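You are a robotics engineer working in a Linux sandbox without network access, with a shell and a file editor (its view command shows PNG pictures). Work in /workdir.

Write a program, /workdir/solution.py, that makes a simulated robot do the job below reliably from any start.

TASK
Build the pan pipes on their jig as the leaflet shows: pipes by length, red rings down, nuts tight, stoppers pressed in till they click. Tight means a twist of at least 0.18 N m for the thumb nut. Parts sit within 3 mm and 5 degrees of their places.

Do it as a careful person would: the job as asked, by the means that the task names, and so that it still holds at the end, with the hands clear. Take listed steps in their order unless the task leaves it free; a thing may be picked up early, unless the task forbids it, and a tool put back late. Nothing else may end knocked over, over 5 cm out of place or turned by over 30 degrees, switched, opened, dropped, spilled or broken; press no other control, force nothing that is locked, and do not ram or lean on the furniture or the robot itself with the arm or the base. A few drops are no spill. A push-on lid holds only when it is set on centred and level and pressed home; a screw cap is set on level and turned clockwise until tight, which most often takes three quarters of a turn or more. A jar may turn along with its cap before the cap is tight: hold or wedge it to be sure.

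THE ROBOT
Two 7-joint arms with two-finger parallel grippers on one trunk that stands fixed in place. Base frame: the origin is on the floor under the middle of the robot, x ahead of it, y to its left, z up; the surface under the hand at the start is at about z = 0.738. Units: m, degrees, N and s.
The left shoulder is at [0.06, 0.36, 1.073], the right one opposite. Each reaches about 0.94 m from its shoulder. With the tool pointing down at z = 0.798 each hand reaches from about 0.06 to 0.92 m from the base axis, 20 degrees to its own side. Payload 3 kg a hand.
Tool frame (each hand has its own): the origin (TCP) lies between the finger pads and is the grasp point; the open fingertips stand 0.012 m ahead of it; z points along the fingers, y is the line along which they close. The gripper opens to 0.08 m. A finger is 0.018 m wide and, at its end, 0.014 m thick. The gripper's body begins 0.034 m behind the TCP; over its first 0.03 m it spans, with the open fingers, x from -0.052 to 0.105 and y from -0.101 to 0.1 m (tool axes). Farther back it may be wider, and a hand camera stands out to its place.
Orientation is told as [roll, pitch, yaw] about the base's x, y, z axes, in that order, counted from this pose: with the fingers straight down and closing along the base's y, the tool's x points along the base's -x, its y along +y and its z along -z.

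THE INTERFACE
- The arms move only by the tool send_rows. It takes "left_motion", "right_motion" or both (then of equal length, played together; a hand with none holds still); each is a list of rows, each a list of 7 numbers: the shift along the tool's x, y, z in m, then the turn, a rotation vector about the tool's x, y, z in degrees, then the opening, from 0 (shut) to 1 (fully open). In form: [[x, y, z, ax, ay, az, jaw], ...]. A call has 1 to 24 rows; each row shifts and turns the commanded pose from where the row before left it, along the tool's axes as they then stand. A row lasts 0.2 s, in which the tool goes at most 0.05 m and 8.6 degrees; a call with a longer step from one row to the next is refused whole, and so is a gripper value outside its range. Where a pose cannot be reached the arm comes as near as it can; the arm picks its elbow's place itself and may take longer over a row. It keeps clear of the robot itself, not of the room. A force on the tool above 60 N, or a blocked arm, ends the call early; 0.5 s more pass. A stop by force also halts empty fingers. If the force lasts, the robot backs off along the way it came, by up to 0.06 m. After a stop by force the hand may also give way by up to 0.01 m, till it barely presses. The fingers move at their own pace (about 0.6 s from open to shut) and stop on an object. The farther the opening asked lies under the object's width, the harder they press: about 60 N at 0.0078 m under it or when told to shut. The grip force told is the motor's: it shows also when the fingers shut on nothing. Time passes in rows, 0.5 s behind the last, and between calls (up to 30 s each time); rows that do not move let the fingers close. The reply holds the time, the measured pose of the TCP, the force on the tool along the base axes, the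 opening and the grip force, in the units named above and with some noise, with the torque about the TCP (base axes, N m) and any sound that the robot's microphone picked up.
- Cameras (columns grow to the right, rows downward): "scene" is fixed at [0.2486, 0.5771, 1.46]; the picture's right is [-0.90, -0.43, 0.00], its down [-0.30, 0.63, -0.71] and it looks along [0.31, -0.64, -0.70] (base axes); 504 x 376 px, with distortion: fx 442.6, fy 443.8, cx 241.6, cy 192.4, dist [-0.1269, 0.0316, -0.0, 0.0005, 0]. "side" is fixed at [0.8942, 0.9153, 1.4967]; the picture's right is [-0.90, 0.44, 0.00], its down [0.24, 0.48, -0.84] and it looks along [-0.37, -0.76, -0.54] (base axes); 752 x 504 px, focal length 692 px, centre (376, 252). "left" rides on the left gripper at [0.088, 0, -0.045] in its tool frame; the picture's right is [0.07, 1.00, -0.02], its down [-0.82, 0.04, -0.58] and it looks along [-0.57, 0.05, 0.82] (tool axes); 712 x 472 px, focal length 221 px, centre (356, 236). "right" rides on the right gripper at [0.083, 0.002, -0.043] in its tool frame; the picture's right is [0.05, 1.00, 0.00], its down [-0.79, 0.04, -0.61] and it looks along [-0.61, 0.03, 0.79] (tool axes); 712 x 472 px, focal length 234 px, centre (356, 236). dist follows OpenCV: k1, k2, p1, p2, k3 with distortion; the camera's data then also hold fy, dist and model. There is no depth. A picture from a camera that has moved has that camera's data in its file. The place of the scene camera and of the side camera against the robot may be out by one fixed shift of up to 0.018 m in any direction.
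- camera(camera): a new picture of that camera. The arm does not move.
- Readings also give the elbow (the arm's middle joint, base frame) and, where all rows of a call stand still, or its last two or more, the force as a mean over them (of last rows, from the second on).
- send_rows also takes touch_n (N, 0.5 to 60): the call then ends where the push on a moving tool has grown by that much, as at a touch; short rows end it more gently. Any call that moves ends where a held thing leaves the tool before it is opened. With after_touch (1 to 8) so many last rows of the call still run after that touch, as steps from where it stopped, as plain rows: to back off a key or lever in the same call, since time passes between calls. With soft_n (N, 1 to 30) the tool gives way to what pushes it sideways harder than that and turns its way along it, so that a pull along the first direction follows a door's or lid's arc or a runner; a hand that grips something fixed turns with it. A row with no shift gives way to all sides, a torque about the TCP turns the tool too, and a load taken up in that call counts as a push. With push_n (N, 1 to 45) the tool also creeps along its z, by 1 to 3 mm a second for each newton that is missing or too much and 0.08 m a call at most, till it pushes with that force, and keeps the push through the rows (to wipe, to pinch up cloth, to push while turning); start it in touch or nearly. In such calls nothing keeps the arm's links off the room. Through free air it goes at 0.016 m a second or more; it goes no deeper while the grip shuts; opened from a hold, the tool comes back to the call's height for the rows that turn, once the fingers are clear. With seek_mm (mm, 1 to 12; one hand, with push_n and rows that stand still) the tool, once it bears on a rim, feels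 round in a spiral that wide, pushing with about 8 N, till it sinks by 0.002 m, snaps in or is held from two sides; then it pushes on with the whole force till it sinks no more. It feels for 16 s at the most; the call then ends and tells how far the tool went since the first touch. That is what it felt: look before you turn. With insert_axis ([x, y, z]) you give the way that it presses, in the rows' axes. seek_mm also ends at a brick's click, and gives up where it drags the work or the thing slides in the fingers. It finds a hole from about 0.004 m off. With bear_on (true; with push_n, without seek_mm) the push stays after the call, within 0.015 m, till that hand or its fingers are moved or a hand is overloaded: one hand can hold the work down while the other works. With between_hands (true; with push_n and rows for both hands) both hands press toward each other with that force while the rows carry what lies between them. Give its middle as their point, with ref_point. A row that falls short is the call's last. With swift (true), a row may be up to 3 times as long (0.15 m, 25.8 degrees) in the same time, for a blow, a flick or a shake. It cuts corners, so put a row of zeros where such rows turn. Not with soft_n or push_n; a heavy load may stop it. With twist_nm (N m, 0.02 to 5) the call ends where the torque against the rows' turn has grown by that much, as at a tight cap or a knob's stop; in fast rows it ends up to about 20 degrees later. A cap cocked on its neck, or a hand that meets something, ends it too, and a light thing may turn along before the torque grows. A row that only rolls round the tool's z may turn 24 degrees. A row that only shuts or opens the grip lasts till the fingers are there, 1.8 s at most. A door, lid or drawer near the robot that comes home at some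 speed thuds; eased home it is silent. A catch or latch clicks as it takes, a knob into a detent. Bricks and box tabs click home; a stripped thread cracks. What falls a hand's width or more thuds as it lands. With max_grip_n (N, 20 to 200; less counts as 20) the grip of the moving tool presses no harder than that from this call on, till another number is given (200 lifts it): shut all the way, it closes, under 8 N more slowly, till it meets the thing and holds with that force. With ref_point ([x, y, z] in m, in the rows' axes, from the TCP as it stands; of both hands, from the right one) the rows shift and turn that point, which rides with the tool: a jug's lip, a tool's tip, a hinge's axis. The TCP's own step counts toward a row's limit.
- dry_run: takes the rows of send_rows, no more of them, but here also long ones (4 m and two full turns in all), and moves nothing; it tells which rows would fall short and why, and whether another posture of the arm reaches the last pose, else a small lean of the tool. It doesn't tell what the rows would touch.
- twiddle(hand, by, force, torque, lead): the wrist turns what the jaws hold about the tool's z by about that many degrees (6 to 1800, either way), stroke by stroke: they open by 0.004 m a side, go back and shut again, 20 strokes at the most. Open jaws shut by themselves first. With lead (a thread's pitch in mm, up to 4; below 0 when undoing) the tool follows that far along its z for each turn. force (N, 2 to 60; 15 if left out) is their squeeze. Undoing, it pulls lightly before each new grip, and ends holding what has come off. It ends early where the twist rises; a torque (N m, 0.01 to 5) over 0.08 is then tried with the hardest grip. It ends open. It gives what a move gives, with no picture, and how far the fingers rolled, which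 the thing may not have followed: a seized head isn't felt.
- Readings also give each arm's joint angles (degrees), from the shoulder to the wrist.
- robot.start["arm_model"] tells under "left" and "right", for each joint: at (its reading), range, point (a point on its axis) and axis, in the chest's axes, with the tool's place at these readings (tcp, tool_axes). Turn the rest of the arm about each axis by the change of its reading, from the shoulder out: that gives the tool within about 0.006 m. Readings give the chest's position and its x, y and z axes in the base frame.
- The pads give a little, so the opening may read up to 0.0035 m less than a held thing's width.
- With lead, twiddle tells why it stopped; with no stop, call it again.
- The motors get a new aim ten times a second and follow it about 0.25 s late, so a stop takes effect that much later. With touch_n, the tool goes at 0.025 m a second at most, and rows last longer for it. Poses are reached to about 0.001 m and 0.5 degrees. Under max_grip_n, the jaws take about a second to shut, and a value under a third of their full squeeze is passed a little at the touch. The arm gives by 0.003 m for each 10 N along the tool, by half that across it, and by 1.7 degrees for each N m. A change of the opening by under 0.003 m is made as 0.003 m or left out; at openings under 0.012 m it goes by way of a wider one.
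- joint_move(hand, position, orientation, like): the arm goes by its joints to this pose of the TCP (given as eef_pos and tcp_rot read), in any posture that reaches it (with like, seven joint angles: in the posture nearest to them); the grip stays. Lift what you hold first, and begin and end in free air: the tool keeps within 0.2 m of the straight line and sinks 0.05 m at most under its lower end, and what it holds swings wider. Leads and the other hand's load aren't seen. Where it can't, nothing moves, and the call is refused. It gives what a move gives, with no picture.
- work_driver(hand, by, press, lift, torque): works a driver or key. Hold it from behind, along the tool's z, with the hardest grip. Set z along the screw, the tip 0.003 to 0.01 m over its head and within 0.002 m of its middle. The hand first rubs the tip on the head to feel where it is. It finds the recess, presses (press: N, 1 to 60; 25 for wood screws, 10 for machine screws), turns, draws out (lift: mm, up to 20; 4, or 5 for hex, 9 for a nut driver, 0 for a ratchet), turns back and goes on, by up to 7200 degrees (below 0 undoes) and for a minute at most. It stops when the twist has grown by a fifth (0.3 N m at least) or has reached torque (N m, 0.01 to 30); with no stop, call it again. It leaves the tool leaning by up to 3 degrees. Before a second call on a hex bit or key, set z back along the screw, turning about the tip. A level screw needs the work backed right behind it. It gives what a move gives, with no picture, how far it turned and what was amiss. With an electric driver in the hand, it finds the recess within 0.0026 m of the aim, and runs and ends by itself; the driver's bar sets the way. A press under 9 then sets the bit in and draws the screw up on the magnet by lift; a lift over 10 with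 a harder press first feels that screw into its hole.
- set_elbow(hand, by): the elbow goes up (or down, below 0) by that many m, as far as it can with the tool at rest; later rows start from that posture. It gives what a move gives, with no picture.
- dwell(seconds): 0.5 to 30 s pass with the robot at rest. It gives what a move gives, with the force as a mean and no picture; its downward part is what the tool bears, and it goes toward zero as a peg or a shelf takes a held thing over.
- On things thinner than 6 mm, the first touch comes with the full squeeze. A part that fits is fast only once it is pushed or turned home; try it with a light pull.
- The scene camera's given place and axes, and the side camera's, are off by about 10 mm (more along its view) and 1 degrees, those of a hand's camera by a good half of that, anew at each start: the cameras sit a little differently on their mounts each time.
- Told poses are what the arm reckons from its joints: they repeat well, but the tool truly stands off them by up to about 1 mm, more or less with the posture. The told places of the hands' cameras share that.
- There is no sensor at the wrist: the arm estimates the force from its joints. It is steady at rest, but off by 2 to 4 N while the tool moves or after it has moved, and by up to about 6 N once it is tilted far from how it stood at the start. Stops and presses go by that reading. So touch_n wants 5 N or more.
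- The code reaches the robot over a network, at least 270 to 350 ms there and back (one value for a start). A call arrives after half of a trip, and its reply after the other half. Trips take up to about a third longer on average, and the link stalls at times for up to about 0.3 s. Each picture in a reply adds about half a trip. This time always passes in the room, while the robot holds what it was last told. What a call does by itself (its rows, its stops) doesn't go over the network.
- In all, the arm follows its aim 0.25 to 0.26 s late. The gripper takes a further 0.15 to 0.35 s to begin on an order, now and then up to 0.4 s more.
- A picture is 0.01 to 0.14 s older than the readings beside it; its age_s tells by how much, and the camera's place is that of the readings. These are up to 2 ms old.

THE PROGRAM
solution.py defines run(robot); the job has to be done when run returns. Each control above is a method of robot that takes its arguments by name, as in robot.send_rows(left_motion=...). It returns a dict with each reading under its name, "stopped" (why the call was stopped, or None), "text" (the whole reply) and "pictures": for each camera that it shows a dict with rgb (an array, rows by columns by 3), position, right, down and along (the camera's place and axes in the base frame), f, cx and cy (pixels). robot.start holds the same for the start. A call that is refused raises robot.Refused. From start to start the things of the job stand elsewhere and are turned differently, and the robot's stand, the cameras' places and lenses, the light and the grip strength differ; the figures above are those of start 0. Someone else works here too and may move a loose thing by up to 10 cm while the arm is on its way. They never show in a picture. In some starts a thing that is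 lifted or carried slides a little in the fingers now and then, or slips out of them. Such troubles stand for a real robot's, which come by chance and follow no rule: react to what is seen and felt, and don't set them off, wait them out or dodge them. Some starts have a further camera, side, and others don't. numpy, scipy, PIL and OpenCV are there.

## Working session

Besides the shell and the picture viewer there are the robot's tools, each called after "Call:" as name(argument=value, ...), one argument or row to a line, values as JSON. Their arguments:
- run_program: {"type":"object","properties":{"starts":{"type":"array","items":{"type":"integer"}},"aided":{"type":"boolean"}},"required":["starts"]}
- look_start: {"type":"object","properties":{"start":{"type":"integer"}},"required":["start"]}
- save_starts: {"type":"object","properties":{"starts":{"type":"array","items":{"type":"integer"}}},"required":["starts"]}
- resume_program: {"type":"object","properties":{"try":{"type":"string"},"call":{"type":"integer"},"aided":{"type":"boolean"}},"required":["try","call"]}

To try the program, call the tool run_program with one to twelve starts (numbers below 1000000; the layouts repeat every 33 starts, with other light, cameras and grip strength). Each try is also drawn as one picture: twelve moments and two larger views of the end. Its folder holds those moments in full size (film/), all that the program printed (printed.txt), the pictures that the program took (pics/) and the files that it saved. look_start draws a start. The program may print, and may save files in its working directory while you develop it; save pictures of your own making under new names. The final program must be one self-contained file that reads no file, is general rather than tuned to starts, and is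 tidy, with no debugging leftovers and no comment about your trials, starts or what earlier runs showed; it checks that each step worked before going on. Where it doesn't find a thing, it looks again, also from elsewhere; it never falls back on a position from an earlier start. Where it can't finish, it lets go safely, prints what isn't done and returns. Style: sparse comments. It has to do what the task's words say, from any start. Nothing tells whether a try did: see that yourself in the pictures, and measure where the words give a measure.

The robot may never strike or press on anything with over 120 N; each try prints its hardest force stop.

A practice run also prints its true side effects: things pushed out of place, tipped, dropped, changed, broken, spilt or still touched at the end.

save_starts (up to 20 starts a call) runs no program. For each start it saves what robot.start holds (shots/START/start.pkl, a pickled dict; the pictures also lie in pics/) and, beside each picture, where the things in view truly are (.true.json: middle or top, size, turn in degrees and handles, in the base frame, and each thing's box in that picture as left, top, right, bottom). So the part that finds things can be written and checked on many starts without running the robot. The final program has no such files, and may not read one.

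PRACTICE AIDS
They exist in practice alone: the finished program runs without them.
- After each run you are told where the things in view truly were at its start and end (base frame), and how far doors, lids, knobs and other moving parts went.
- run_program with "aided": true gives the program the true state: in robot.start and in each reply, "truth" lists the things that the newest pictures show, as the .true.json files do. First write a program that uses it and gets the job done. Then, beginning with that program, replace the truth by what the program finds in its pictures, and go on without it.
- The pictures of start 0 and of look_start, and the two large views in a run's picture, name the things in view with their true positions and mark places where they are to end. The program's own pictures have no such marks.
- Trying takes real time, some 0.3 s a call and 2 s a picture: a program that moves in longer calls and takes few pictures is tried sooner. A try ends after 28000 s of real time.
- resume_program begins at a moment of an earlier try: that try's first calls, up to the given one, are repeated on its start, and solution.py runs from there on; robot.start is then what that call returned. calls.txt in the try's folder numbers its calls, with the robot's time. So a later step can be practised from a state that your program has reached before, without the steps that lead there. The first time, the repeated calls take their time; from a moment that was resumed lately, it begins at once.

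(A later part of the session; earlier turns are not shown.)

```bash
cd /workdir; cat src/f_job.py
```

```text
# x, z: the place on the jig; lead: how far above it the part meets the work; short: how far above it the part may stop.
Seat = namedtuple('Seat', 'name kind x z lead short')
BAND_SEATS = [Seat('post band', 'post band', 0, POCKET_FLOOR, POCKET_TOP - POCKET_FLOOR, 3.3),
              Seat('plain band', 'plain band', 0, BAND_TOP - BAND_THICK, POST_TOP - COLLAR_TOP, 3.3)]
NUT_SEATS = [Seat(name, 'nut', x, BAND_TOP, POCKET_FLOOR + POST_TOP - BAND_TOP, 8.5)
             for name, x in (('right nut', -POST_X), ('left nut', POST_X))]
PIPE_SEATS = [Seat(kind, kind, x, JIG_TOP, BAND_TOP - JIG_TOP, 9) for kind, x in zip(PIPES, HOLES_X)]
STOPPER_SEATS = [Seat(f'stopper of {kind}', 'stopper', x, JIG_TOP + PIPES[kind] - SHANK, SHANK, 7)
                 for kind, x in zip(PIPES, HOLES_X)]
TIGHT = .18
GRIP_FORCE = {'band': 50, 'nut': 28, 'pipe': 28, 'stopper': 38}
# Where a camera looks at first: x toward its own side, y, distance, yaw and pitch.
TOUR = ((20, 0, 260, 0, 30), (20, 0, 240, 0, -5), (20, 0, 240, 50, 5), (20, 0, 210, -50, 30), (0, 0, 220, -100, 0),
        (190, -110, 360, 0, 30), (310, -110, 360, 0, 30), (260, -20, 360, 0, 30))
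# Where a laden hand looks at the seat from: toward the seat, sideways and up.
LOOKOUTS = (0, 55, 60), (0, 50, 100), (0, 25, 70), (0, 55, 5), (0, 0, 35)
BAND_LOOKOUTS = (-70, 80, 10), (-20, 80, 10), (0, 0, 50)
# Where a part is tried in turn, along and across the camera's view, when it lands on the rim of its seat.
PECKS = (0, 0), (0, 0), (1, 0), (-1, 0), (0, .8), (0, -.8), (2, 0), (-2, 0), (3.2, 0), (-3.2, 0)


def eye_over(point, distance, yaw=0., pitch=30.):
    """The tool pose whose camera looks at the point."""
    return tool(point, yaw, pitch) @ pose(np.multiply([.59, 0, -.81], distance) - [85, 0, -44])


def aligned(arm, goal, target):
    """The tool pose near the goal that puts the arm's load on the target."""
    turn = heading((inv(target) @ goal @ arm.grasp)[:3, 0])
    return target @ pose(yaw=round(turn / 180) * 180 if family(arm.load.kind) == 'band' else turn) @ inv(arm.grasp)


class Job:
    def __init__(self, robot):
        self.arms = [Arm(robot, side) for side in ('right', 'left')]
        self.bench = self.planner = self.origin = self.vanished = None
        self.parts = {}

    def find_rings(self, arm):
        for spot in ((600, -120), (560, 60), (500, -260), (680, -200), (450, 0)):
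            arm.move(arm.within_reach(tool([*spot, 1110], 0, 30)), rest=2)
            view = arm.look()
            for row in find_rows(*view.discs(pose([580, 0, 755]), (330, 480), (6.2, 0, -1), (12.5, 1, 1)), RINGS_X, 1):
                return Thing('rings', row @ pose(-10 * UP))
        raise Trouble('the work is nowhere to be seen')

    def tour(self, arm, rings):
        """Calibrates the arm's camera on the row of rings and returns the views that show its half of the mat."""
        views, sightings = [], []
        for x, y, distance, yaw, pitch in TOUR:
            goal = eye_over(rings.world([x * arm.sign, y, 0]), distance, yaw * arm.sign, pitch)
            high = rings.T[2, 3] + (190 if views and x < 100 else 280)
            arm.follow(through(arm.aim, *map(arm.within_reach, (at_level(arm.aim, high), at_level(goal, high), goal))), 80, 3)
            views.append(arm.look())
            if len(views) == 1:
                mat = rings.world(list(itertools.product(range(-200, 201, 10), range(-50, 51, 10), [0])))
                arm.camera.gain = 128 / np.median(sample(views[0].rgb, views[0].project(mat[views[0].shows(mat)])), 0)
                fit([rings], views, (7, 7, 3, 0, 0, 1))
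                centre_rings(rings, views)
            if sighting := sight_rings(views[-1], rings, 7):
                sightings.append(sighting)
                error = calibrate(sightings, rings)
        arm.move(shifted(parking(rings, arm), [100, -100 * arm.sign, 0]))
        arm.fold(parking(rings, arm))
        if len(sightings) < 5 or error > 1:
            arm.camera = Camera()
            raise Trouble(f'the {arm.side} camera could not be calibrated')
        return [views[0], views[3], *views[-3:]]

    def locate(self):
        for arm in self.arms:
            arm.move(at_level(arm.aim, 1110))
        self.arms[1].move(tool([420, 420, 1110]))
        rings = self.find_rings(self.arms[0])
        views = [view for arm in self.arms for view in self.tour(arm, rings)]
        centre_rings(rings, views)
        fit([rings], views, (1, 1, 1, 0, 0, .3, .5))
        self.bench = Bench(rings)
        self.planner = Planner(self.bench, self.arms)
        self.follow_work(views[:2])
        self.bench.search(views)
        self.vanished = rings.middle

    def park(self, arm):
        spot = parking(self.bench.rings, arm)
        if arm.height_over(spot) < -30:
            arm.follow(self.planner.room(arm).way_to(shifted(spot, [135, -280 * arm.sign, 0]), arm.gap))
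        if apart(spot, arm.aim, 8, 5):
            arm.fold(spot)

    def travel(self, arm, goal, opening=None, ignore=()):
        self.park(self.planner.partner(arm))
        if arm.twisted and not arm.load and norm((goal - arm.aim)[:2, 3]) > 30:
            self.park(arm)
        arm.follow(self.planner.room(arm, *ignore).way_to(goal, max(arm.gap, opening or 0)), opening, rest=2)

    def look_at(self, point, distance):
        goal = eye_over(point, distance)
        arm = min(self.arms, key=lambda arm: norm(arm.within_reach(goal) - goal) + norm(arm.aim - goal) / 5)
        self.travel(arm, arm.within_reach(goal), 80)
        return arm.look()

    def overviews(self, near):
        spots = [(x, -90, 0) for x in (-330, -210, -70, 70, 210, 330)] + [(x, 70, 0) for x in (-280, -100, 100, 280)]
        spots = self.bench.rings.world(spots) + self.planner.whim * self.planner.random.normal(size=3) * [2, 2, 0]
        for spot in sorted(spots, key=lambda spot: norm(spot - near)):
            with suppress(NoWay):
                yield self.look_at(spot, 350)

    def survey(self, near):
        """Looks over the mat, beginning near that point, until nothing is missing."""
        views, source = [], self.overviews(near)
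        while self.bench.missing and (view := next(source, None)):
            views.append(view)
            self.bench.search(views, hasty=True)
            if len(views) == 4:
                self.bench.search_fallen(views)
        self.bench.search_fallen(views)
        self.bench.search(views)

    def survey_anew(self):
        views = list(self.overviews(self.bench.rings.world([-400, 0, 0])))
        known, self.bench.loose = self.bench.loose, []
        self.bench.search(views)
        self.bench.search_fallen(views)
        for thing in known:
            self.bench.add(thing)

    def observe(self, arm):
        view = arm.look()
        for thing in self.bench.check(view):
            self.vanished = thing.middle
        if self.vanished is not None:
            self.bench.search([view], hasty=True)
        return view

    def follow_work(self, views):
        if not (self.bench.follow_work(views) or self.bench.find_work(views[0]) and self.bench.follow_work(views)):
            raise Trouble('the jig is not where it was')

    def follow_load(self, arm):
        """Takes a view and measures in it how the load lies in the fingers: about as it was taken, or slid."""
        view, load, frame = arm.look(), arm.load, pose(arm.T[:3, 3], angles(arm.T)[0])
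        if Trace([load], view, self.bench.things).share > .2:
            free = {'stopper': (0, 1, 1, 0, 0, 0), 'pipe': (0, 1, 1, 1, 1, 0)}.get(family(load.kind), 1)
            spreads = np.multiply([(.6, .4, .6, .3, 1, .3), (3, .4, 4, .3, 6, .3)], free)
            trials = [self.bench.make(load.kind, load.T) for _ in spreads]
            scores = [fit([trial], [view], spread, self.bench.things, frame, 3) for trial, spread in zip(trials, spreads)]
            if max(scores) < .7 * Bench.SURE[family(load.kind)]:
                raise Trouble(f'the {load.kind} is not held as planned')
            seen = trials[int(scores[1] > 1.1 * scores[0])]
            if load.kind not in PIPES or self.bench.follow_tip(seen, view, frame[:3, 3]):
                load.T, arm.grasp = seen.T, inv(arm.T) @ seen.T
        view.carried.append(self.bench.make(load.kind, load.T))
        return view

    def pick(self, move):
        """Takes the thing, unless a closer look calls for a new plan."""
        arm, thing, bench = move.arm, move.thing, self.bench
        planned, clear, views = thing.T @ move.hold, 38 if thing.kind in PIPES else 26, []
        for lift, ignore in ((115, []), (clear, [thing])):
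            self.travel(arm, lifted(thing.T @ move.hold, lift), move.opening, ignore)
            views.append(self.observe(arm))
            if self.vanished is not None or apart(planned, thing.T @ move.hold, 4, 12):
                return False
        fit([thing], views, np.maximum(doubt_of(thing, .7), (0, 0, .7, 0, 0, 0)), bench.things)
        grip = thing.T @ move.hold
        arm.settle(lifted(grip, clear - 4))
        if arm.descend(grip, 2 * (move.rest is not None and not stance(thing))) > 2.5:
            raise Trouble(f'the fingers were stopped on the way to the {thing.kind}')
        arm.jaws(0, 2, max_grip_n=GRIP_FORCE[family(thing.kind)])
        if abs(arm.gap - move.width + 1) > (3 if move.rest is None else 9):
            arm.jaws(move.opening)
            raise Trouble(f'the grip missed the {thing.kind}')
        arm.load, arm.grasp = thing, pose((inv(arm.T) @ grip)[:3, 3] * [1, 0, 1]) @ inv(move.hold)
        self.origin = thing.T
        bench.loose.remove(thing)
        bench.held.append(thing)
        arm.rise(clear)
        return True

    def let_go(self, arm, place, among):
        thing, arm.load = arm.load, None
        thing.T = place
        self.bench.held.remove(thing)
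        among.append(thing)
        arm.jaws(arm.gap + 6.5, 1)
        arm.rise(32)

    def put_down(self, arm, goal, target, place):
        """Sets the load down in the target pose, from which it settles in the given place."""
        height = 14 if arm.load.radius < 30 else 32
        for _ in range(2 * int(arm.load.kind in PIPES and target[2, 2] > .9)):
            self.travel(arm, lifted(goal, height))
            self.follow_load(arm)
            goal = aligned(arm, goal, target)
        self.travel(arm, lifted(goal, height))
        if arm.descend(goal, 3) > 4:
            raise Trouble(f'something is in the way under the {arm.load.kind}')
        self.let_go(arm, place, self.bench.loose)

    def host(self, seat):
        if seat.kind == 'stopper':
            return [self.parts[PIPE_SEATS[STOPPER_SEATS.index(seat)]]]
        return [self.parts[BAND_SEATS[0]]] if seat.kind == 'nut' else []

    def target(self, seat):
        jig = self.bench.jig
        at = jig.world([seat.x, 0, seat.z])
        for host in self.host(seat):
            at = host.world([seat.x, 0, seat.z - POCKET_FLOOR] if seat.kind == 'nut' else UP * (host.height - SHANK))
        return pose(at, heading(jig.T[:3, 0]))

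    def lookout(self, arm, above):
        """A pose beside the given one from which the load does not hide its seat."""
        level, room, found = pose(yaw=angles(above)[0]), self.planner.room(arm), [(np.inf, above)]
        for rank, (back, side, lift) in enumerate(BAND_LOOKOUTS if family(arm.load.kind) == 'band' else LOOKOUTS):
            poses = np.array([shifted(above, apply(level, [back, side * sign, lift])) for sign in (1, -1)])
            if best := self.planner.choose(room, poses, arm.gap):
                found.append((best[0] + 6 * rank, best[1]))
        return cheapest(found)[1]

    def sight(self, arm, goal, seat):
        """Measures the load and its seat from two places, and returns the tool pose that joins them."""
        views = []
        for first in (True, False):
            above = shifted(goal, UP * (seat.lead + 9))
            self.travel(arm, self.lookout(arm, above) if first else above, ignore=[] if first else self.host(seat))
            views.append(self.follow_load(arm))
            if seat.kind != 'stopper':
                self.follow_work(views)
            for host in [] if first else self.host(seat):
                self.bench.follow_top(host, seat.x * (seat.kind == 'nut'), views)
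            goal = aligned(arm, goal, self.target(seat))
        return goal

    def insert(self, arm, goal, seat):
        """Lowers the load and tells whether it has gone into its seat; if not, it is lifted clear again."""
        arm.settle(shifted(goal, UP * (seat.lead + 4)))
        left = arm.descend(goal, 4)
        if seat.kind == 'stopper' and 4 < left < seat.lead:
            left = arm.descend(goal, 6, (14,))
        hole = pose(self.target(seat)[:3, 3] + UP * (seat.lead - BAND_THICK / 2), angles(goal)[0])
        for pitch, roll in (2.2, 0), (-4.4, 0), (2.2, 1.6), (0, -3.2):
            if seat.kind in PIPES and seat.short <= left < seat.lead - 15:  # it stands on the lower band
                arm.rise(3.5)
                arm.move(hole @ pose(pitch=pitch, roll=roll) @ inv(hole) @ arm.aim, 2)
                left = arm.descend(goal, 4)
        if family(seat.kind) == 'band':
            if left > 2:
                arm.rub(3)
                arm.descend(goal, 4)
            self.follow_load(arm)
            left = max(arm.height_over(goal), arm.load.world([[POST_X, 0, 0], [-POST_X, 0, 0]])[:, 2].max()
                       - self.target(seat)[2, 3] - 1)
        if left >= seat.short:
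            arm.rise(goal[2, 3] + seat.lead + 9 - arm.aim[2, 3])
        return left < seat.short

    def build_in(self, move, seat):
        arm, goal = move.arm, move.goal
        try:
            for x, y in PECKS:
                goal = self.sight(arm, goal, seat)
                if apart(goal, move.goal, np.inf, 25):
                    raise Trouble(f'the {seat.kind} has turned in the fingers')
                if self.insert(arm, shifted(goal, apply(pose(yaw=angles(goal)[0]), [x, y, 0])), seat):
                    break
            else:
                raise Trouble(f'the {seat.kind} does not go in')
        except Slip:  # from right above it drops into its seat, which is checked next
            if norm((arm.load.T - self.target(seat))[:2, 3]) > 3:
                raise
        self.parts[seat] = move.thing
        self.let_go(arm, self.target(seat), self.bench.built)

    def confirm(self, seat, view):
        """A part that is not seen on its seat is looked for; if it turns up elsewhere, its step has failed."""
        bench, thing = self.bench, self.parts[seat]
        if not bench.is_seated(thing, view):
            bench.built.remove(self.parts.pop(seat))
            self.survey(thing.middle)
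            if any(other.kind == thing.kind and norm(other.middle - thing.middle) > 8 for other in bench.loose):
                raise Trouble(f'the {seat.kind} did not stay in its place')
            bench.loose = [other for other in bench.loose if other.kind != thing.kind]
            bench.built.append(thing)
            self.parts[seat] = thing

    def give_up(self, seat):
        """The fingers have found the seat empty, so its part has to be looked for."""
        self.vanished = self.parts[seat].middle
        self.bench.built.remove(self.parts.pop(seat))
        raise Trouble(f'the {seat.kind} did not stay in its place')

    def mount(self, seat):
        """Brings a part to the seat, if need be by way of a rest on the mat, and returns the arm that did it."""
        for _ in range(10):
            if self.vanished is not None or all(thing.kind != seat.kind for thing in self.bench.loose):
                self.survey(self.bench.rings.middle if self.vanished is None else self.vanished)
                self.vanished = None
            move = self.planner.plan(seat.kind, self.target(seat), *self.host(seat))
            if not move:
                raise Trouble(f'no {seat.kind} is within reach')
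            if not self.pick(move):
                self.planner.whim += 1.5
            elif move.rest is None:
                self.build_in(move, seat)
                return move.arm
            else:
                self.put_down(move.arm, move.goal, move.goal @ inv(move.hold), move.rest)
        raise Trouble(f'the {seat.kind} could not be taken')

    def tighten(self, seat):
        at = self.target(seat)[:3, 3] + 16.5 * UP
        arm, (yaw, stroke) = max(((arm, self.planner.sweep(arm, at)) for arm in self.arms),
                                 key=lambda pair: pair[1][1] - norm(pair[0].aim[:3, 3] - at) / 20)
        if stroke < 60:
            raise Trouble('there is no room to turn the nut')
        opening, torques = 24.6 * self.bench.scale + 7, [0, 0]
        self.travel(arm, tool(at + 35 * UP, yaw), opening)
        self.follow_work([arm.look()])
        at = self.target(seat)[:3, 3] + 16.5 * UP
        arm.settle(tool(at + 18 * UP, yaw))
        if arm.descend(tool(at, yaw)) > 3:
            raise Trouble('the fingers do not get round the nut')
        for turned in range(0, 4200, stroke):
            arm.move(tool(at, yaw), rest=0)
            arm.jaws(0, max_grip_n=GRIP_FORCE['nut'])
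            if arm.gap < 12:
                self.give_up(seat)
            if abs(arm.gap - 23.5 * self.bench.scale) > 3:
                raise Trouble('the grip missed the nut')
            stopped = arm.roll(stroke, 23.5 if turned + stroke < 1500 else 12, twist_nm=.24)
            arm.jaws(opening)
            arm.roll(20 - (yaw - angles(arm.aim)[0] + 20) % 360, 23.5)
            for _ in range(4 * stopped):  # the torque reading is only good at rest
                torques = sorted([*torques, arm.wrench(8)])
                if torques[-1] > 1.5 * TIGHT or torques[-3] > 1.15 * TIGHT:
                    return arm.rise(35)
        raise Trouble('the nut does not get tight')

    def press(self, seat):
        """Presses the stopper home with the shut fingertips, unless it has clicked already."""
        if any(arm.snapped for arm in self.arms):
            return
        poses = shifted(self.target(seat) @ ALL_ROUND @ DOWNWARD, UP * (STOPPER_HEIGHT * self.bench.scale + 12.3))
        best = cheapest((*choice, arm) for arm in self.arms
                        if (choice := self.planner.choose(self.planner.room(arm, self.parts[seat]), poses, 0, 100)))
        if not best:
            raise Trouble('the stopper is out of reach')
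        _, home, arm = best
        self.travel(arm, shifted(home, 16 * UP), 0)
        arm.settle(shifted(home, 12 * UP))
        arm.descend(home, 2)
        left = arm.push(home[2, 3] - 6) - home[2, 3]
        if left < -6:
            self.give_up(seat)
        if left > 3 and not arm.snapped:
            raise Trouble('the stopper does not go home')

    def fit_part(self, seat):
        if seat not in self.parts:
            for arm in self.arms:
                arm.snapped = False
            arm = self.mount(seat)
            if not self.host(seat):
                self.confirm(seat, arm.look())
        if seat.kind == 'nut':
            self.tighten(seat)
        if seat.kind == 'stopper':
            self.press(seat)

    def recover(self):
        """Brings both hands clear and empty; what one still holds goes back where it came from."""
        for arm in self.arms:
            load, arm.load = arm.load, None
            arm.send([], rest=4)
            arm.aim = arm.T
            if load and arm.gap < 5:
                self.bench.held.remove(load)
                self.vanished = load.middle
            else:
                arm.load = load
            if not arm.load and arm.opening < 2 < arm.gap:
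                arm.jaws(arm.gap + 7)
            if arm.aim[2, 3] < 1060:
                arm.rise(60 if arm.load else 30)
            if arm.load:
                self.put_down(arm, self.origin @ inv(arm.grasp), self.origin, self.origin)
        if self.planner:
            self.withdraw()

    def release(self):
        """Sets what a hand still holds down right under it."""
        for arm in self.arms:
            if arm.load:
                arm.descend(at_level(arm.aim, self.bench.mat))
                self.let_go(arm, arm.load.T, self.bench.loose)

    def withdraw(self):
        for arm in sorted(self.arms, key=lambda arm: arm.aim[2, 3]):
            self.park(arm)

    def steps(self):
        yield 'find the work', self.locate
        for seat in BAND_SEATS + NUT_SEATS + PIPE_SEATS + STOPPER_SEATS:
            yield f'fit the {seat.name}', partial(self.fit_part, seat)
        yield 'bring the hands clear', self.withdraw

    def attempt(self, name, step, errors):
        """Tries the step until it works; slips come by chance, but other failures call for other choices and a new look."""
        failures, last = 0, None
        for _ in range(14):
            try:
                if self.planner:
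                    self.planner.whim = 3. * failures
                if last:
                    self.recover()
                if self.planner and failures in (2, 5) and not isinstance(last, Slip):
                    self.survey_anew()
                step()
                return True
            except errors as error:
                print(f'{name}: {error}')
                failures, last = failures + (not isinstance(error, Slip)), error
                if failures == 8:
                    break
        return False


def run(robot):
    job, errors = Job(robot), (Trouble, robot.Refused)
    steps = list(job.steps())
    while steps and job.attempt(*steps[0], errors):
        steps.pop(0)
    if steps:
        for step in (job.recover, job.release, job.withdraw) if job.planner else ():
            with suppress(*errors):
                step()
        print('Not done:', '; '.join(name for name, _ in steps[:-1] or steps))
    else:
        print('The pan pipes are built.')
```

```bash
cd /workdir; cat src/b_vision.py src/c_bench.py
```

```text
def sample(image, uv):
    uv = np.asarray(uv, 'f4')
    values = cv2.remap(image, uv.reshape(-1, uv.shape[-2], 2), None, cv2.INTER_CUBIC)
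    return values.reshape(uv.shape[:-1] + image.shape[2:])


def blur(image, sigma):
    return cv2.GaussianBlur(image, (0, 0), sigma)


def slopes(image):
    return cv2.Scharr(image, cv2.CV_32F, 1, 0) / 32, cv2.Scharr(image, cv2.CV_32F, 0, 1) / 32


def ramp(values, low, high):
    return np.clip((values - low) / (high - low), 0, 1)


class Camera:
    """What is learnt about a hand camera: how it truly sits, and its colour cast."""

    def __init__(self):
        self.mount, self.gain = np.eye(4), np.ones(3)


class View:
    def __init__(self, picture, camera, hand):
        self.rgb, self.f, self.camera, self.carried = np.asarray(picture['rgb']), picture['f'], camera, [hand]
        self.centre = np.array([picture['cx'], picture['cy']]) - .5
        self.told = pose(np.multiply(picture['position'], 1000))
        u, _, vt = np.linalg.svd(np.transpose([picture[axis] for axis in ('right', 'down', 'along')]))
        self.told[:3, :3] = u @ vt

    @property
    def T(self):
        return self.told @ self.camera.mount

    @property
    def eye(self):
        return self.T[:3, 3]

    def project(self, points):
        seen = apply(inv(self.T), points)
        return self.centre + self.f * seen[..., :2] / np.maximum(seen[..., 2:], 1)

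    def ray(self, uv):
        xy = (uv - self.centre) / self.f
        return unit(np.concatenate([xy, np.ones_like(xy[..., :1])], -1) @ self.T[:3, :3].T)

    def on_level(self, uv, z):
        ray = self.ray(uv)
        return self.eye + ray * (z - self.eye[2]) / np.minimum(ray[..., 2:], -1e-3)

    def in_line(self, thing, others):
        eye = self.eye
        across = np.eye(3) - np.outer(*[unit(thing.middle - eye)] * 2)
        return [other for other in others if norm(across @ (other.middle - eye)) < thing.radius + other.radius]

    def shows(self, points, scene=()):
        uv = self.project(points)
        seen = ((uv > 4) & (uv < np.array(self.rgb.shape[1::-1]) - 5)).all(1)
        for thing in (*self.carried, *scene):
            seen[seen] = ~thing.hides(self.eye, points[seen], .8 if thing in self.carried else -.15)
        return seen

    def shows_wood(self, points):
        wood = sample(self.levels[0][1], self.project(points))[:, WOOD]
        return wood.sum() > 3 and (wood - .7) @ self.shows(points) > .5

    @cached_property
    def features(self):
        r, g, b = cv2.split(np.log(blur(self.rgb.astype('f4'), .5) * self.camera.gain.astype('f4') + 20))
        return cv2.merge([(r + g + b) / 3, r - b, 1.5 * (g - r)])

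    @cached_property
    def redness(self):
        return np.maximum(-self.features[..., 2] - .2, 0) ** 2

    def tints(self, known):
        """How much each pixel looks like a band's wood and like brass; by half where a known thing may be the cause."""
        shade = np.ones(self.rgb.shape[:2], 'f4')
        for thing in known:
            for solid in thing.solids:
                corners = thing.world(solid[:3] + solid[3:6] * list(itertools.product((1, -1), repeat=3)))
                cv2.fillConvexPoly(shade, cv2.convexHull(self.project(corners).round().astype('i4')), .5)
        bright, warm, green = cv2.split(self.features)
        wood = ramp(bright, 5.05, 4.85) * ramp(green, -.08, -.16) * ramp(warm, .7, .45)
        return cv2.merge([wood * shade, ramp(warm, .6, 1) * shade])

    @cached_property
    def levels(self):
        """Pyramid of edge direction (as a doubled angle) and of how wood-coloured, green and red each pixel is."""
        gx, gy = slopes(self.features)
        xx, yy, xy = (gx * gx).sum(2), (gy * gy).sum(2), (gx * gy).sum(2)
        strength = cv2.dilate(xx + yy, np.ones((3, 3))) + 3 * np.median(xx + yy) + 1e-4
        _, warm, green = cv2.split(blur(self.features, .6))
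        leafy = ramp(np.minimum(green, green + 1.5 * warm), .06, .16)
        colours = [ramp(warm, .04, .14) * ramp(.15 * warm - green, -.03, .05), leafy, ramp(-green, .3, .5), 1 - leafy]
        levels = [(cv2.merge([(xx - yy) / strength, 2 * xy / strength]), cv2.merge(colours))]
        for _ in range(4):
            levels.append(tuple(cv2.pyrDown(image) for image in levels[-1]))
        return levels

    def discs(self, frame, half, *rims):
        """Map, 1.5 mm a cell in the frame's plane, of how well each rim (radius, feature, sign) fits there."""
        to_plane = np.array([[1.5, 0, -half[0]], [0, 1.5, -half[1]], [0, 0, 0], [0, 0, 1]])
        lens = np.array([[self.f, 0, self.centre[0], 0], [0, self.f, self.centre[1], 0], [0, 0, 1, 0]])
        flat = cv2.warpPerspective(self.features, lens @ inv(self.T) @ frame @ to_plane,
                                   (int(half[0] / .75), int(half[1] / .75)),
                                   flags=cv2.INTER_CUBIC | cv2.WARP_INVERSE_MAP)
        score = 0
        for radius, feature, sign in rims:
            gx, gy = slopes(flat[..., feature])
            size = sign * (np.hypot(gx, gy) + .015)
            y, x = np.mgrid[-12:13, -12:13] * 1.5 + 1e-6
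            ring = np.exp(-(np.hypot(x, y) - radius) ** 2 / 1.2)
            ring /= -ring.sum() * np.hypot(x, y) * len(rims)
            score = score + cv2.filter2D(gx / size, -1, ring * x) + cv2.filter2D(gy / size, -1, ring * y)
        return score, (frame @ to_plane)[:3]


class Trace:
    """The outline of a group of things in one view, and how it shifts there under small motions of the group."""

    def __init__(self, group, view, scene, frame=np.eye(4)):
        self.view, parts, self.total = view, [], 1e-9
        for thing in group:
            points, along, outward, colour = thing.outline(view.eye)
            uv = view.project(points)
            step = view.project(points + along / 10) - uv
            weight = np.minimum(norm(step, axis=1) * 5, 1)
            normal = unit(step[:, ::-1] * [1, -1])
            normal *= np.sign(((view.project(points + outward / 10) - uv) * normal).sum(1))[:, None]
            seen = view.shows(points, view.in_line(thing, {*group, *scene} - {thing}))
            parts.append([a[seen] for a in (points, uv, normal, weight, colour)])
            self.total += weight.sum()
        points, self.uv, self.normal, self.weight, self.colour = map(np.concatenate, zip(*parts))
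        arm, axes = points - frame[:3, 3], frame[:3, :3].T
        motions = [*axes, *(np.cross(axis, arm) * np.pi / 180 for axis in axes), arm / 100]
        self.shifts = np.array([view.project(points + m / 10) - self.uv for m in motions], 'f4') * 10
        self.share = self.weight.sum() / self.total

    def match(self, steps=np.zeros((1, 7)), level=0):
        """For each step, the summed weight of outline points that lie on an edge with the right colour inside."""
        if not len(self.uv):
            return np.zeros(len(steps))
        edges, colours = self.view.levels[level]
        uv = (self.uv.astype('f4') + np.tensordot(steps.astype('f4'), self.shifts, 1)) / 2 ** level
        (nx, ny), normal = self.normal.T, self.normal.astype('f4')
        edge = sample(edges, uv)
        edge = edge[..., 0] * (nx * nx - ny * ny) + edge[..., 1] * 2 * nx * ny
        inner = sample(colours, (uv if level else uv.mean(0, keepdims=True)) - normal * (1 if level else 1.5))
        inner = inner[:, np.arange(len(nx)), self.colour]
        return (np.maximum(edge, 0) * (.15 + .85 * inner)) @ self.weight

    def score(self, level=0):
        return self.match(level=level)[0] / (self.weight.sum() + 2)

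    def evidence(self, level=0):
        return self.match(level=level)[0] - .25 * self.weight.sum()


def fit(group, views, spread, scene=(), frame=None, rounds=2):
    """Moves the group onto the edges in the views; spread gives the doubt in x, y, z, their turns and size (%)."""
    random, spread = np.random.default_rng(0), np.array([*spread, 0][:7], float)
    frame = pose(group[0].middle, heading(group[0].T[:3, 0])) if frame is None else frame
    free, done = spread > 0, np.zeros(7)
    for turn in range(rounds):
        traces = [Trace(group, view, scene, frame) for view in views]
        shifts = np.concatenate([trace.shifts for trace in traces], 1).reshape(7, -1)[free]
        if not shifts.size:
            return 0.
        pixels = shifts @ shifts.T * 2 / shifts.shape[1]
        mean, cov = np.zeros(free.sum()), np.diag(spread[free] ** 2)
        if turn:
            cov = inv(inv(cov) + pixels / 1.5 ** 2)
        for _ in range(16):
            width = np.sqrt(np.trace(cov @ pixels))
            if width < .12:
                break
            steps = np.zeros((60 * free.sum(), 7))
            steps[:, free] = random.multivariate_normal(mean, cov, len(steps))
            level = int(np.clip(np.log2(width / .9), 0, 4))
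            scores = sum(trace.match(steps, level) for trace in traces)
            scores *= np.exp(-.004 * (((steps + done)[:, free] / spread[free]) ** 2).sum(1))
            best = steps[np.argsort(-scores)[:len(steps) // 8]][:, free]
            cov = .25 * cov + .75 * (np.atleast_2d(np.cov(best.T)) + .2 * np.outer(*[best.mean(0) - mean] * 2))
            mean = best.mean(0)
        step = np.zeros(7)
        step[free] = mean
        motion, done = frame @ twist(step) @ inv(frame), done + step
        frame = motion @ frame
        for thing in group:
            thing.T, thing.scale = motion @ thing.T, thing.scale * (1 + step[6] / 100)
    return sum(trace.match(step[None])[0] for trace in traces) / (sum(t.weight.sum() for t in traces) + 2)


def peaks(image, threshold, count):
    rows, columns = np.nonzero((image == cv2.dilate(image, np.ones((7, 7)))) & (image > threshold))
    return np.c_[columns, rows][np.argsort(-image[rows, columns])[:count]].astype(float)


def find_discs(score, to_world, threshold, count):
    return [to_world @ [*peak, 1] for peak in peaks(score, threshold, count)]


def find_rows(score, to_world, places, count):
    """Poses of the best straight rows of discs at the given places, x pointing to the robot's left."""
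    wide, found = cv2.dilate(score, np.ones((3, 3))) + score / 4, []
    ways = around(np.radians(np.arange(0, 360, .75)))[:, None, :2]
    for first, stretch in itertools.product(peaks(score, .4, 40), (.94, .96, .98, 1, 1.02, 1.04, 1.06)):
        cells = first + ways * ((places[0] - places) * stretch / 1.5)[:, None]
        totals = sample(wide, cells).mean(1)
        ends = np.c_[cells[totals.argmax(), [0, -1]], [1, 1]] @ to_world.T
        found.append((totals.max(), ends.mean(0), heading(ends[0] - ends[1]) % 180))
    rows = []
    for total, middle, yaw in sorted(found, key=lambda row: -row[0]):
        if total > .45 and len(rows) < count and all(norm(apply(inv(T), middle) / [10, 1, 1]) > 15 for T in rows):
            rows.append(pose(middle, yaw))
    return rows


def find_blobs(view, image, z, radius, threshold, count):
    pixels = radius * view.f / (view.eye[2] - z)
    return peaks(blur(image, .55 * pixels), threshold, count)


def calibrate(sightings, rings):
    """Finds the camera's mount and the row of rings that explain where the views saw the rings' centres."""
    camera, centres = sightings[0][0].camera, np.array(rings.holes)[:, :3]

    def misses(q):
        camera.mount, rings.T, rings.scale = twist(q), pose(q[6:9], q[9]), q[10] / 100
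        return np.concatenate([(view.project(rings.world(centres)) - uv)[seen].ravel() for view, uv, seen in sightings])

    start = np.r_[np.zeros(6), rings.T[:3, 3], heading(rings.T[:3, 0]), 100]
    doubt = np.array([8, 8, 8, .7, .7, .7, 30, 30, 10, 5, 3]) * 5
    best = least_squares(lambda q: np.r_[misses(q), (q - start) / doubt], start, loss='soft_l1', f_scale=.4).x
    return np.sqrt(np.mean(misses(best) ** 2))


def centre_rings(rings, views):
    """Slides the row by whole rings to where most of them are seen."""
    rows = [Thing('rings', rings.T @ pose([x * rings.scale, 0, 0]), rings.scale) for x in RINGS_X[:5] - RINGS_X[2]]
    rings.T = max(rows, key=lambda row: sum(Trace([row], view, ()).evidence() for view in views)).T


def sight_rings(view, rings, doubt):
    seen = Thing('rings', rings.T, rings.scale)
    fit([seen], [view], (doubt, doubt, doubt / 2, 0, 0, 1))
    score = fit([seen], [view], (1, 1, 2, 0, .7, .4))
    centres = seen.world(np.array(seen.holes)[:, :3])
    return (view, view.project(centres), view.shows(centres)) if score > .4 else None
def family(kind):
    return 'pipe' if kind in PIPES else kind.split()[-1]


def stance(thing):
    """1 if it stands, 0 if it lies, -1 if it stands on its head."""
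    return round(thing.T[2, 2] * .8)


def doubt_of(thing, shift):
    if family(thing.kind) == 'band':
        return shift, shift, 2, 0 if thing.T[2, 2] > .998 else 3 * shift, 1, shift / 3
    if not stance(thing):
        return shift, shift, 0, 0, 0, shift * 110 / thing.height
    return shift, shift, 0, 0, 0, 0


class Bench:
    """What is known of the work. The tray's x runs to the robot's left and its y toward the robot."""
    SURE = {'band': .36, 'nut': .52, 'pipe': .38, 'stopper': .33, 'jig': .3}
    CLEAR = 1.35

    def __init__(self, rings):
        self.rings, self.scale, self.mat = rings, rings.scale, rings.T[2, 3]
        self.fixed = [rings, self.make('pegs', rings.T)]
        self.jig = self.make('jig', rings.T @ pose([0, -102.4 * self.scale, 0]))
        self.built, self.loose, self.held = [self.jig], [], []

    def make(self, kind, T):
        return Thing(kind, T, self.scale)

    @property
    def things(self):
        return self.fixed + self.built + self.loose

    @property
    def missing(self):
        kinds = [thing.kind for thing in self.things + self.held]
        return [kind for kind, count in KIT.items() if kinds.count(kind) < count]

    def ground(self, point):
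        x, y, _ = self.rings.local(point)
        return self.mat - 10 * (abs(x) > 400 or not -200 < y < 115)

    def bears(self, foot):
        under, over = np.min([thing.distance(foot + np.outer((0, 4), UP)) for thing in [self.rings, *self.built[:3]]], 0)
        return over > 1 and under < 1.5 or abs(foot[2] - self.ground(foot)) < 1 and self.jig.distance(foot[None])[0] > 7

    def spots(self, view, uv, height):
        """Where a point may be that is seen at uv and lies that high over the table, the mat or a part of the work."""
        points = [view.on_level(uv, self.mat + (level + height) * self.scale) for level in LEVELS]
        return [point for point in points if self.bears(point - UP * height * self.scale)]

    def laid(self, kind, point, at, yaw=0., pitch=0.):
        return self.make(kind, pose(point, yaw, pitch) @ pose(-UP * at * self.scale))

    def discs(self, view, height, *rims):
        return view.discs(self.rings.T @ pose(UP * height * self.scale), (510, 270), *rims)

    def best_views(self, thing, views):
        traces = sorted((Trace([thing], view, self.things) for view in views), key=lambda trace: -trace.weight.sum())
        return [trace.view for trace in traces if trace.share > .4][:3]

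    def evidence(self, thing, views, level=0):
        return sum(Trace([thing], view, self.things).evidence(level) for view in views)

    def variants(self, thing):
        """What looks like the thing in part: a pipe of another length, a band that lies some holes farther on."""
        shifts = HOLES_X[:7] - HOLES_X[3] if family(thing.kind) == 'band' else [0]
        return [self.make(kind, thing.T @ pose([shift * self.scale, 0, 0]))
                for kind in KIT if family(kind) == family(thing.kind) for shift in shifts]

    def best_variant(self, thing, views):
        fit([thing], views, doubt_of(thing, 3), self.things)
        thing = max(self.variants(thing), key=lambda variant: self.evidence(variant, views))
        return -self.evidence(thing, views), [thing]

    def guess_bands(self, view, views):
        for T in find_rows(*self.discs(view, 17, (8.95 * self.scale, 0, -1)), HOLES_X * self.scale, 3):
            band = self.make('plain band', T @ pose(-UP * BAND_THICK))
            if self.is_free(band) and (best := self.best_views(band, views)):
                yield self.best_variant(band, best)

    def guess_nuts(self, view, views):
        for level in (0, POCKET_FLOOR, BAND_TOP)[:len(views)]:
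            for point in find_discs(*self.discs(view, level + NUT_HEIGHT, (12 * self.scale, 1, 1), (2.7, 0, -1)), .35, 14):
                spots = self.spots(view, view.project(point), NUT_HEIGHT)
                yield norm(view.eye - point), [self.laid('nut', spot, NUT_HEIGHT) for spot in spots if abs(spot - point)[2] < 18]

    def guess_stoppers(self, view, _):
        for uv in find_blobs(view, view.levels[0][1][..., GREEN], self.mat, 7, .25, 60):
            yield norm(view.eye - view.on_level(uv, self.mat)), self.stopper_readings(view, uv)

    def stopper_readings(self, view, uv):
        stances = (8, 93, range(0, 360, 30)), (15.7, 0, [0]), (6.6, 180, [0])
        return [self.laid('stopper', spot, 15.5, yaw, pitch)
                for height, pitch, yaws in stances for spot in self.spots(view, uv, height) for yaw in yaws]

    def guess_pipes(self, view, views):
        """Mouths under which this view and another one show cane."""
        for kind, level in itertools.product(set(PIPES) & set(self.missing), (0, POCKET_FLOOR, BAND_TOP)[:len(self.built)]):
            for point in find_discs(*self.discs(view, level + PIPES[kind], (6.1 * self.scale, 0, -1)), .65, 30):
                for spot in self.spots(view, view.project(point), PIPES[kind]):
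                    pipe = self.laid(kind, spot, PIPES[kind])
                    axis = pipe.world(np.linspace(12, PIPES[kind] - 4, 8)[:, None] * UP)
                    if (abs(spot - point)[2] < 18 and view.shows_wood(axis) and sum(other.shows_wood(axis) for other in views) > 1
                            and self.is_free(pipe) and self.evidence(pipe, [view]) > 3
                            and len(best := self.best_views(pipe, views)) > 1 and self.evidence(pipe, best) > 8):
                        yield self.best_variant(pipe, best)

    def is_free(self, thing):
        """Whether the thing has room; it may have knocked small loose things away, and a pipe may stand in the bands."""
        (x, y, _), centres = self.rings.local(thing.middle), thing.world(thing.solids[:, :3])
        others = [other for other in self.loose if other.radius > 30 or thing.radius < 30]
        for other in self.built + others + [self.rings] * (thing.kind == 'nut'):
            margin = {('pipe', 'pipe'): 6.5, ('pipe', 'band'): -np.inf}.get((family(thing.kind), family(other.kind)), 2)
            if (norm(other.middle - thing.middle) < other.radius + thing.radius
                    and min(*other.distance(centres), *thing.distance(other.middle[None])) < margin):
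                return False
        return abs(x) < 500 and -245 < y < 175 and thing.cloud()[:, 2].min() > self.ground(thing.middle) - 10

    def best_reading(self, rivals, views):
        rivals = sorted(rivals, key=lambda thing: -self.evidence(thing, views, 1))[:4]
        scores = {thing: fit([thing], views, doubt_of(thing, 2), self.things) for thing in rivals}
        best = max(rivals, key=lambda thing: self.evidence(thing, views))
        return scores[best] / self.SURE[family(best.kind)], best

    def add(self, thing):
        if thing.kind in self.missing and self.is_free(thing):
            self.loose.append(thing)

    def adopt(self, guesses, views, least):
        """Takes the best reading of each guess: the clear ones in their rank's order first, then the faint ones."""
        found = []
        for _, rivals in sorted(guesses, key=lambda guess: guess[0]):
            rivals = list(filter(self.is_free, rivals)) if {t.kind for t in rivals} & set(self.missing) else []
            if rivals and (best := self.best_views(rivals[0], views)):
                found.append(self.best_reading(rivals, best))
                if found[-1][0] > self.CLEAR:
                    self.add(found[-1][1])
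        for clearness, thing in sorted(found, key=lambda pair: -pair[0]):
            if clearness > least:
                self.add(thing)

    def search(self, views, hasty=False):
        """Looks for what is missing in the views; if hasty, only for what the last one shows clearly."""
        for name, guess in (('pipe', self.guess_pipes), ('band', self.guess_bands), ('stopper', self.guess_stoppers),
                            ('nut', self.guess_nuts)):
            if name in map(family, self.missing):
                self.adopt((place for view in views[-hasty:] for place in guess(view, views)), views, self.CLEAR if hasty else 1)

    def fallen_bands(self, kind, views):
        """Breeds poses in which all views show a band's colours, and fits those to the edges that match them best."""
        marks = [(x, y, 6, 0) for x in (*spaced(9) * 145, 141, -141) for y in (11, -11)]
        marks = np.array(marks + [(x, 0, z, 1) for x in (POST_X, -POST_X) for z in range(18, 45, 5) if kind == 'post band'])
        random, tints = np.random.default_rng(len(views)), [view.tints(self.things) for view in views]
        for middle in (-200, 0, 200):
            genes = random.normal((middle, -30, 20, 0, 0, 0), (90, 90, 20, 14, 3, 60), (30000, 6))
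            for spread in np.geomspace(5, 1, 9):
                turns = Rotation.from_euler('ZYX', genes[:, 3:], degrees=True).as_matrix()
                points = self.rings.world(genes[:, None, :3] + (marks[:, :3] - 6 * UP) @ turns.transpose(0, 2, 1))
                scores = sum(sample(blur(tint, spread * .7), view.project(points)) for view, tint in zip(views, tints))
                scores = scores[:, range(len(marks)), marks[:, 3].astype(int)].sum(1) * (points[..., 2].min(1) > self.mat - 10)
                best = genes[np.argsort(-scores)[:200]]
                genes = random.normal(np.repeat(best, 20, 0), spread * np.array([3, 1, 1.5, .5, .5, 4]))
            bands = [self.make(kind, pose(self.rings.world(gene[:3]), gene[3] + heading(self.rings.T[:3, 0]), gene[4], gene[5] + roll)
                               @ pose(-6 * UP))
                     for gene in best[:8] for roll in ((0, 12, -12) if kind == 'post band' else range(0, 360, 15))]
            for band in sorted(bands, key=lambda band: -self.evidence(band, views, 1))[:4]:
                fit([band], views, (3, 2, 3, 8, 2, 1), self.things, pose(band.world(6 * UP), heading(band.T[:3, 0])), 3)
                yield band

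    def red_spots(self, views):
        """Points in free space that look red in two views or more, each with a view that shows it."""
        found, images = [], [blur(view.redness, 1.5) for view in views]
        for view in views:
            for uv in find_blobs(view, view.redness, self.mat, 3, .03, 25):
                points = np.array([view.on_level(uv, self.mat + z) for z in range(-4, 96, 2)])
                red = np.abs([sample(image, other.project(points)) for other, image in zip(views, images)])
                i = np.sqrt(red).sum(0).argmax()
                if ((red[:, i] > .015).sum() > 1 and all(thing.distance(points[[i]])[0] > 4 for thing in self.things)
                        and all(norm(point - points[i]) > 6 for point, _ in found)):
                    found.append((points[i], view))
        return found

    def fallen_pipes(self, kind, views):
        ways = [(yaw, pitch) for pitch in range(6, 127, 6) for yaw in np.arange(0, 360, 3 / np.sin(np.radians(pitch)))]
        axis = np.linspace(15, PIPES[kind] - 5, 8)[:, None] * UP
        for point, view in self.red_spots(views):
            pipes = [self.laid(kind, point, 5.3, *way) for way in ways]
            pipes = [pipe for pipe in pipes if view.shows_wood(pipe.world(axis)) and self.is_free(pipe)]
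            pipes = sorted(pipes, key=lambda pipe: -self.evidence(pipe, [view], 1))[:30]
            if pipes and len(best := self.best_views(pipes[0], views)) > 1:
                pipe = max(pipes, key=lambda pipe: self.evidence(pipe, best, 1))
                fit([pipe], best, (4, 3, 3, 2, 4, 0), self.things, pipe.T @ pose(UP * pipe.height / 2), 3)
                pipe.T = pose(pipe.T[:3, 3], heading(pipe.T[:3, 2]), np.degrees(np.arccos(pipe.T[2, 2])))
                ring, *cane = sample(blur(view.redness, 1.5), view.project([point, *pipe.world(axis)]))
                if ring > 3 * np.median(cane):
                    yield pipe

    def search_fallen(self, views):
        """Looks for missing bands and pipes in any pose."""
        for kind in self.missing:
            if guess := {'band': self.fallen_bands, 'pipe': self.fallen_pipes}.get(family(kind)):
                things = [t for thing in guess(kind, views) for t in self.variants(thing) if t.kind in self.missing and self.is_free(t)]
                self.adopt([(0, sorted(things, key=lambda thing: -self.evidence(thing, views))[:1])], views, 1.1)

    def check(self, view):
        """Follows the loose things that the view shows well. Forgets and returns those that are gone."""
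        gone = []
        for thing in list(self.loose):
            sight = view.eye - thing.middle
            if not 100 < norm(sight) < 380 or unit(sight)[2] < .7 or Trace([thing], view, self.things).share < .55:
                continue
            self.loose.remove(thing)
            seen = max((t for t in self.variants(thing) if t.kind == thing.kind), key=lambda t: self.evidence(t, [view], 1))
            clearness, seen = self.best_reading([seen, self.make(thing.kind, thing.T)][:1 + apart(seen.T, thing.T, 1, 1)], [view])
            if thing.kind == 'stopper' and norm(sight) < 220:
                rivals = self.stopper_readings(view, view.project(seen.world([0, 0, 15.5])))
                clearness, seen = self.best_reading([seen] + rivals, [view])
            thing.T = seen.T
            (self.loose if clearness > .85 else gone).append(thing)
        return gone

    def move_work(self, motion):
        for thing in self.built:
            thing.T = motion @ thing.T

    def follow_work(self, views):
        """Fits the upper band on the jig, or else the jig, and moves the rest of the work with it."""
        mark = self.built[:3][-1]
        seen = self.make(mark.kind, mark.T)
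        score = fit([seen], views, (1.5, 1.5, .7 * (mark is not self.jig), 0, 0, .5), set(self.things) - {mark}, rounds=3)
        if score > self.SURE[family(mark.kind)]:
            self.move_work(seen.T @ inv(mark.T))
            return True
        return False

    def follow_top(self, thing, x, views):
        """Measures the top of a post or of a pipe in the jig; the holes of the upper band leave both some play."""
        radius, mouths = (PIPE_RADIUS, thing.holes) if thing.kind in PIPES else (2.8, [])
        top = Thing(thing.kind, thing.T, self.scale, (np.array([rod(x, 0, radius, (thing.height - 25, thing.height))]), mouths))
        spread = 1.2, 1.2, .7 * (thing.kind in PIPES), 0, 0, 0
        if fit([top], views, spread, set(self.things) - {thing}, rounds=3) > self.SURE['jig']:
            thing.T = top.T

    def follow_tip(self, pipe, view, pivot):
        """Tilts a held pipe about the pivot so that its red ring lies where the view shows it, if it does."""
        facing = np.radians(heading(pipe.local(view.eye)))
        ring = around(facing + 1.3 * spaced(15)) * PIPE_RADIUS + 5.3 * UP
        ring = ring[view.shows(pipe.world(ring), self.things)]
        if len(ring) < 10:
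            return False
        shifts = np.array(list(itertools.product(np.arange(-12, 12, .2), np.arange(-6, 6, .2), [0])))
        scores = sample(view.redness, view.project(pipe.world(ring + shifts[:, None]))).mean(1)
        if scores.max() > .04:
            old, new = unit(pipe.world([5.3 * UP, 5.3 * UP + shifts[scores.argmax()]]) - pivot)
            pipe.T = twist([*pivot, *np.degrees(np.cross(old, new))]) @ pose(-pivot) @ pipe.T
        return True

    def is_seated(self, thing, view):
        """False only if the view shows the thing's place, but not the thing."""
        seen, others = self.make(thing.kind, thing.T), set(self.things) - {thing}
        score = fit([seen], [view], (1.2, 1.2, 1.5, 0, 0, 0), others)
        return (score > .75 * self.SURE[family(thing.kind)] and norm(seen.middle - thing.middle) < 6
                or Trace([thing], view, others).share < .25)

    def find_work(self, view):
        """Searches the view for a jig that has been moved."""
        trace, shifts = Trace([self.jig], view, self.things, self.jig.T), range(-120, 121, 8)
        steps = np.array([(x, y, 0, 0, 0, yaw, 0) for x in shifts for y in shifts for yaw in range(-24, 25, 3)])
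        trials = [self.make('jig', self.jig.T @ twist(step)) for step in steps[np.argsort(-trace.match(steps, 2))[:12]]]
        score, best = max(((fit([jig], [view], (5, 5, 0, 0, 0, 2)), jig) for jig in trials), key=lambda pair: pair[0])
        if score > self.SURE['jig']:
            self.move_work(best.T @ inv(self.jig.T))
        return score > self.SURE['jig']
```

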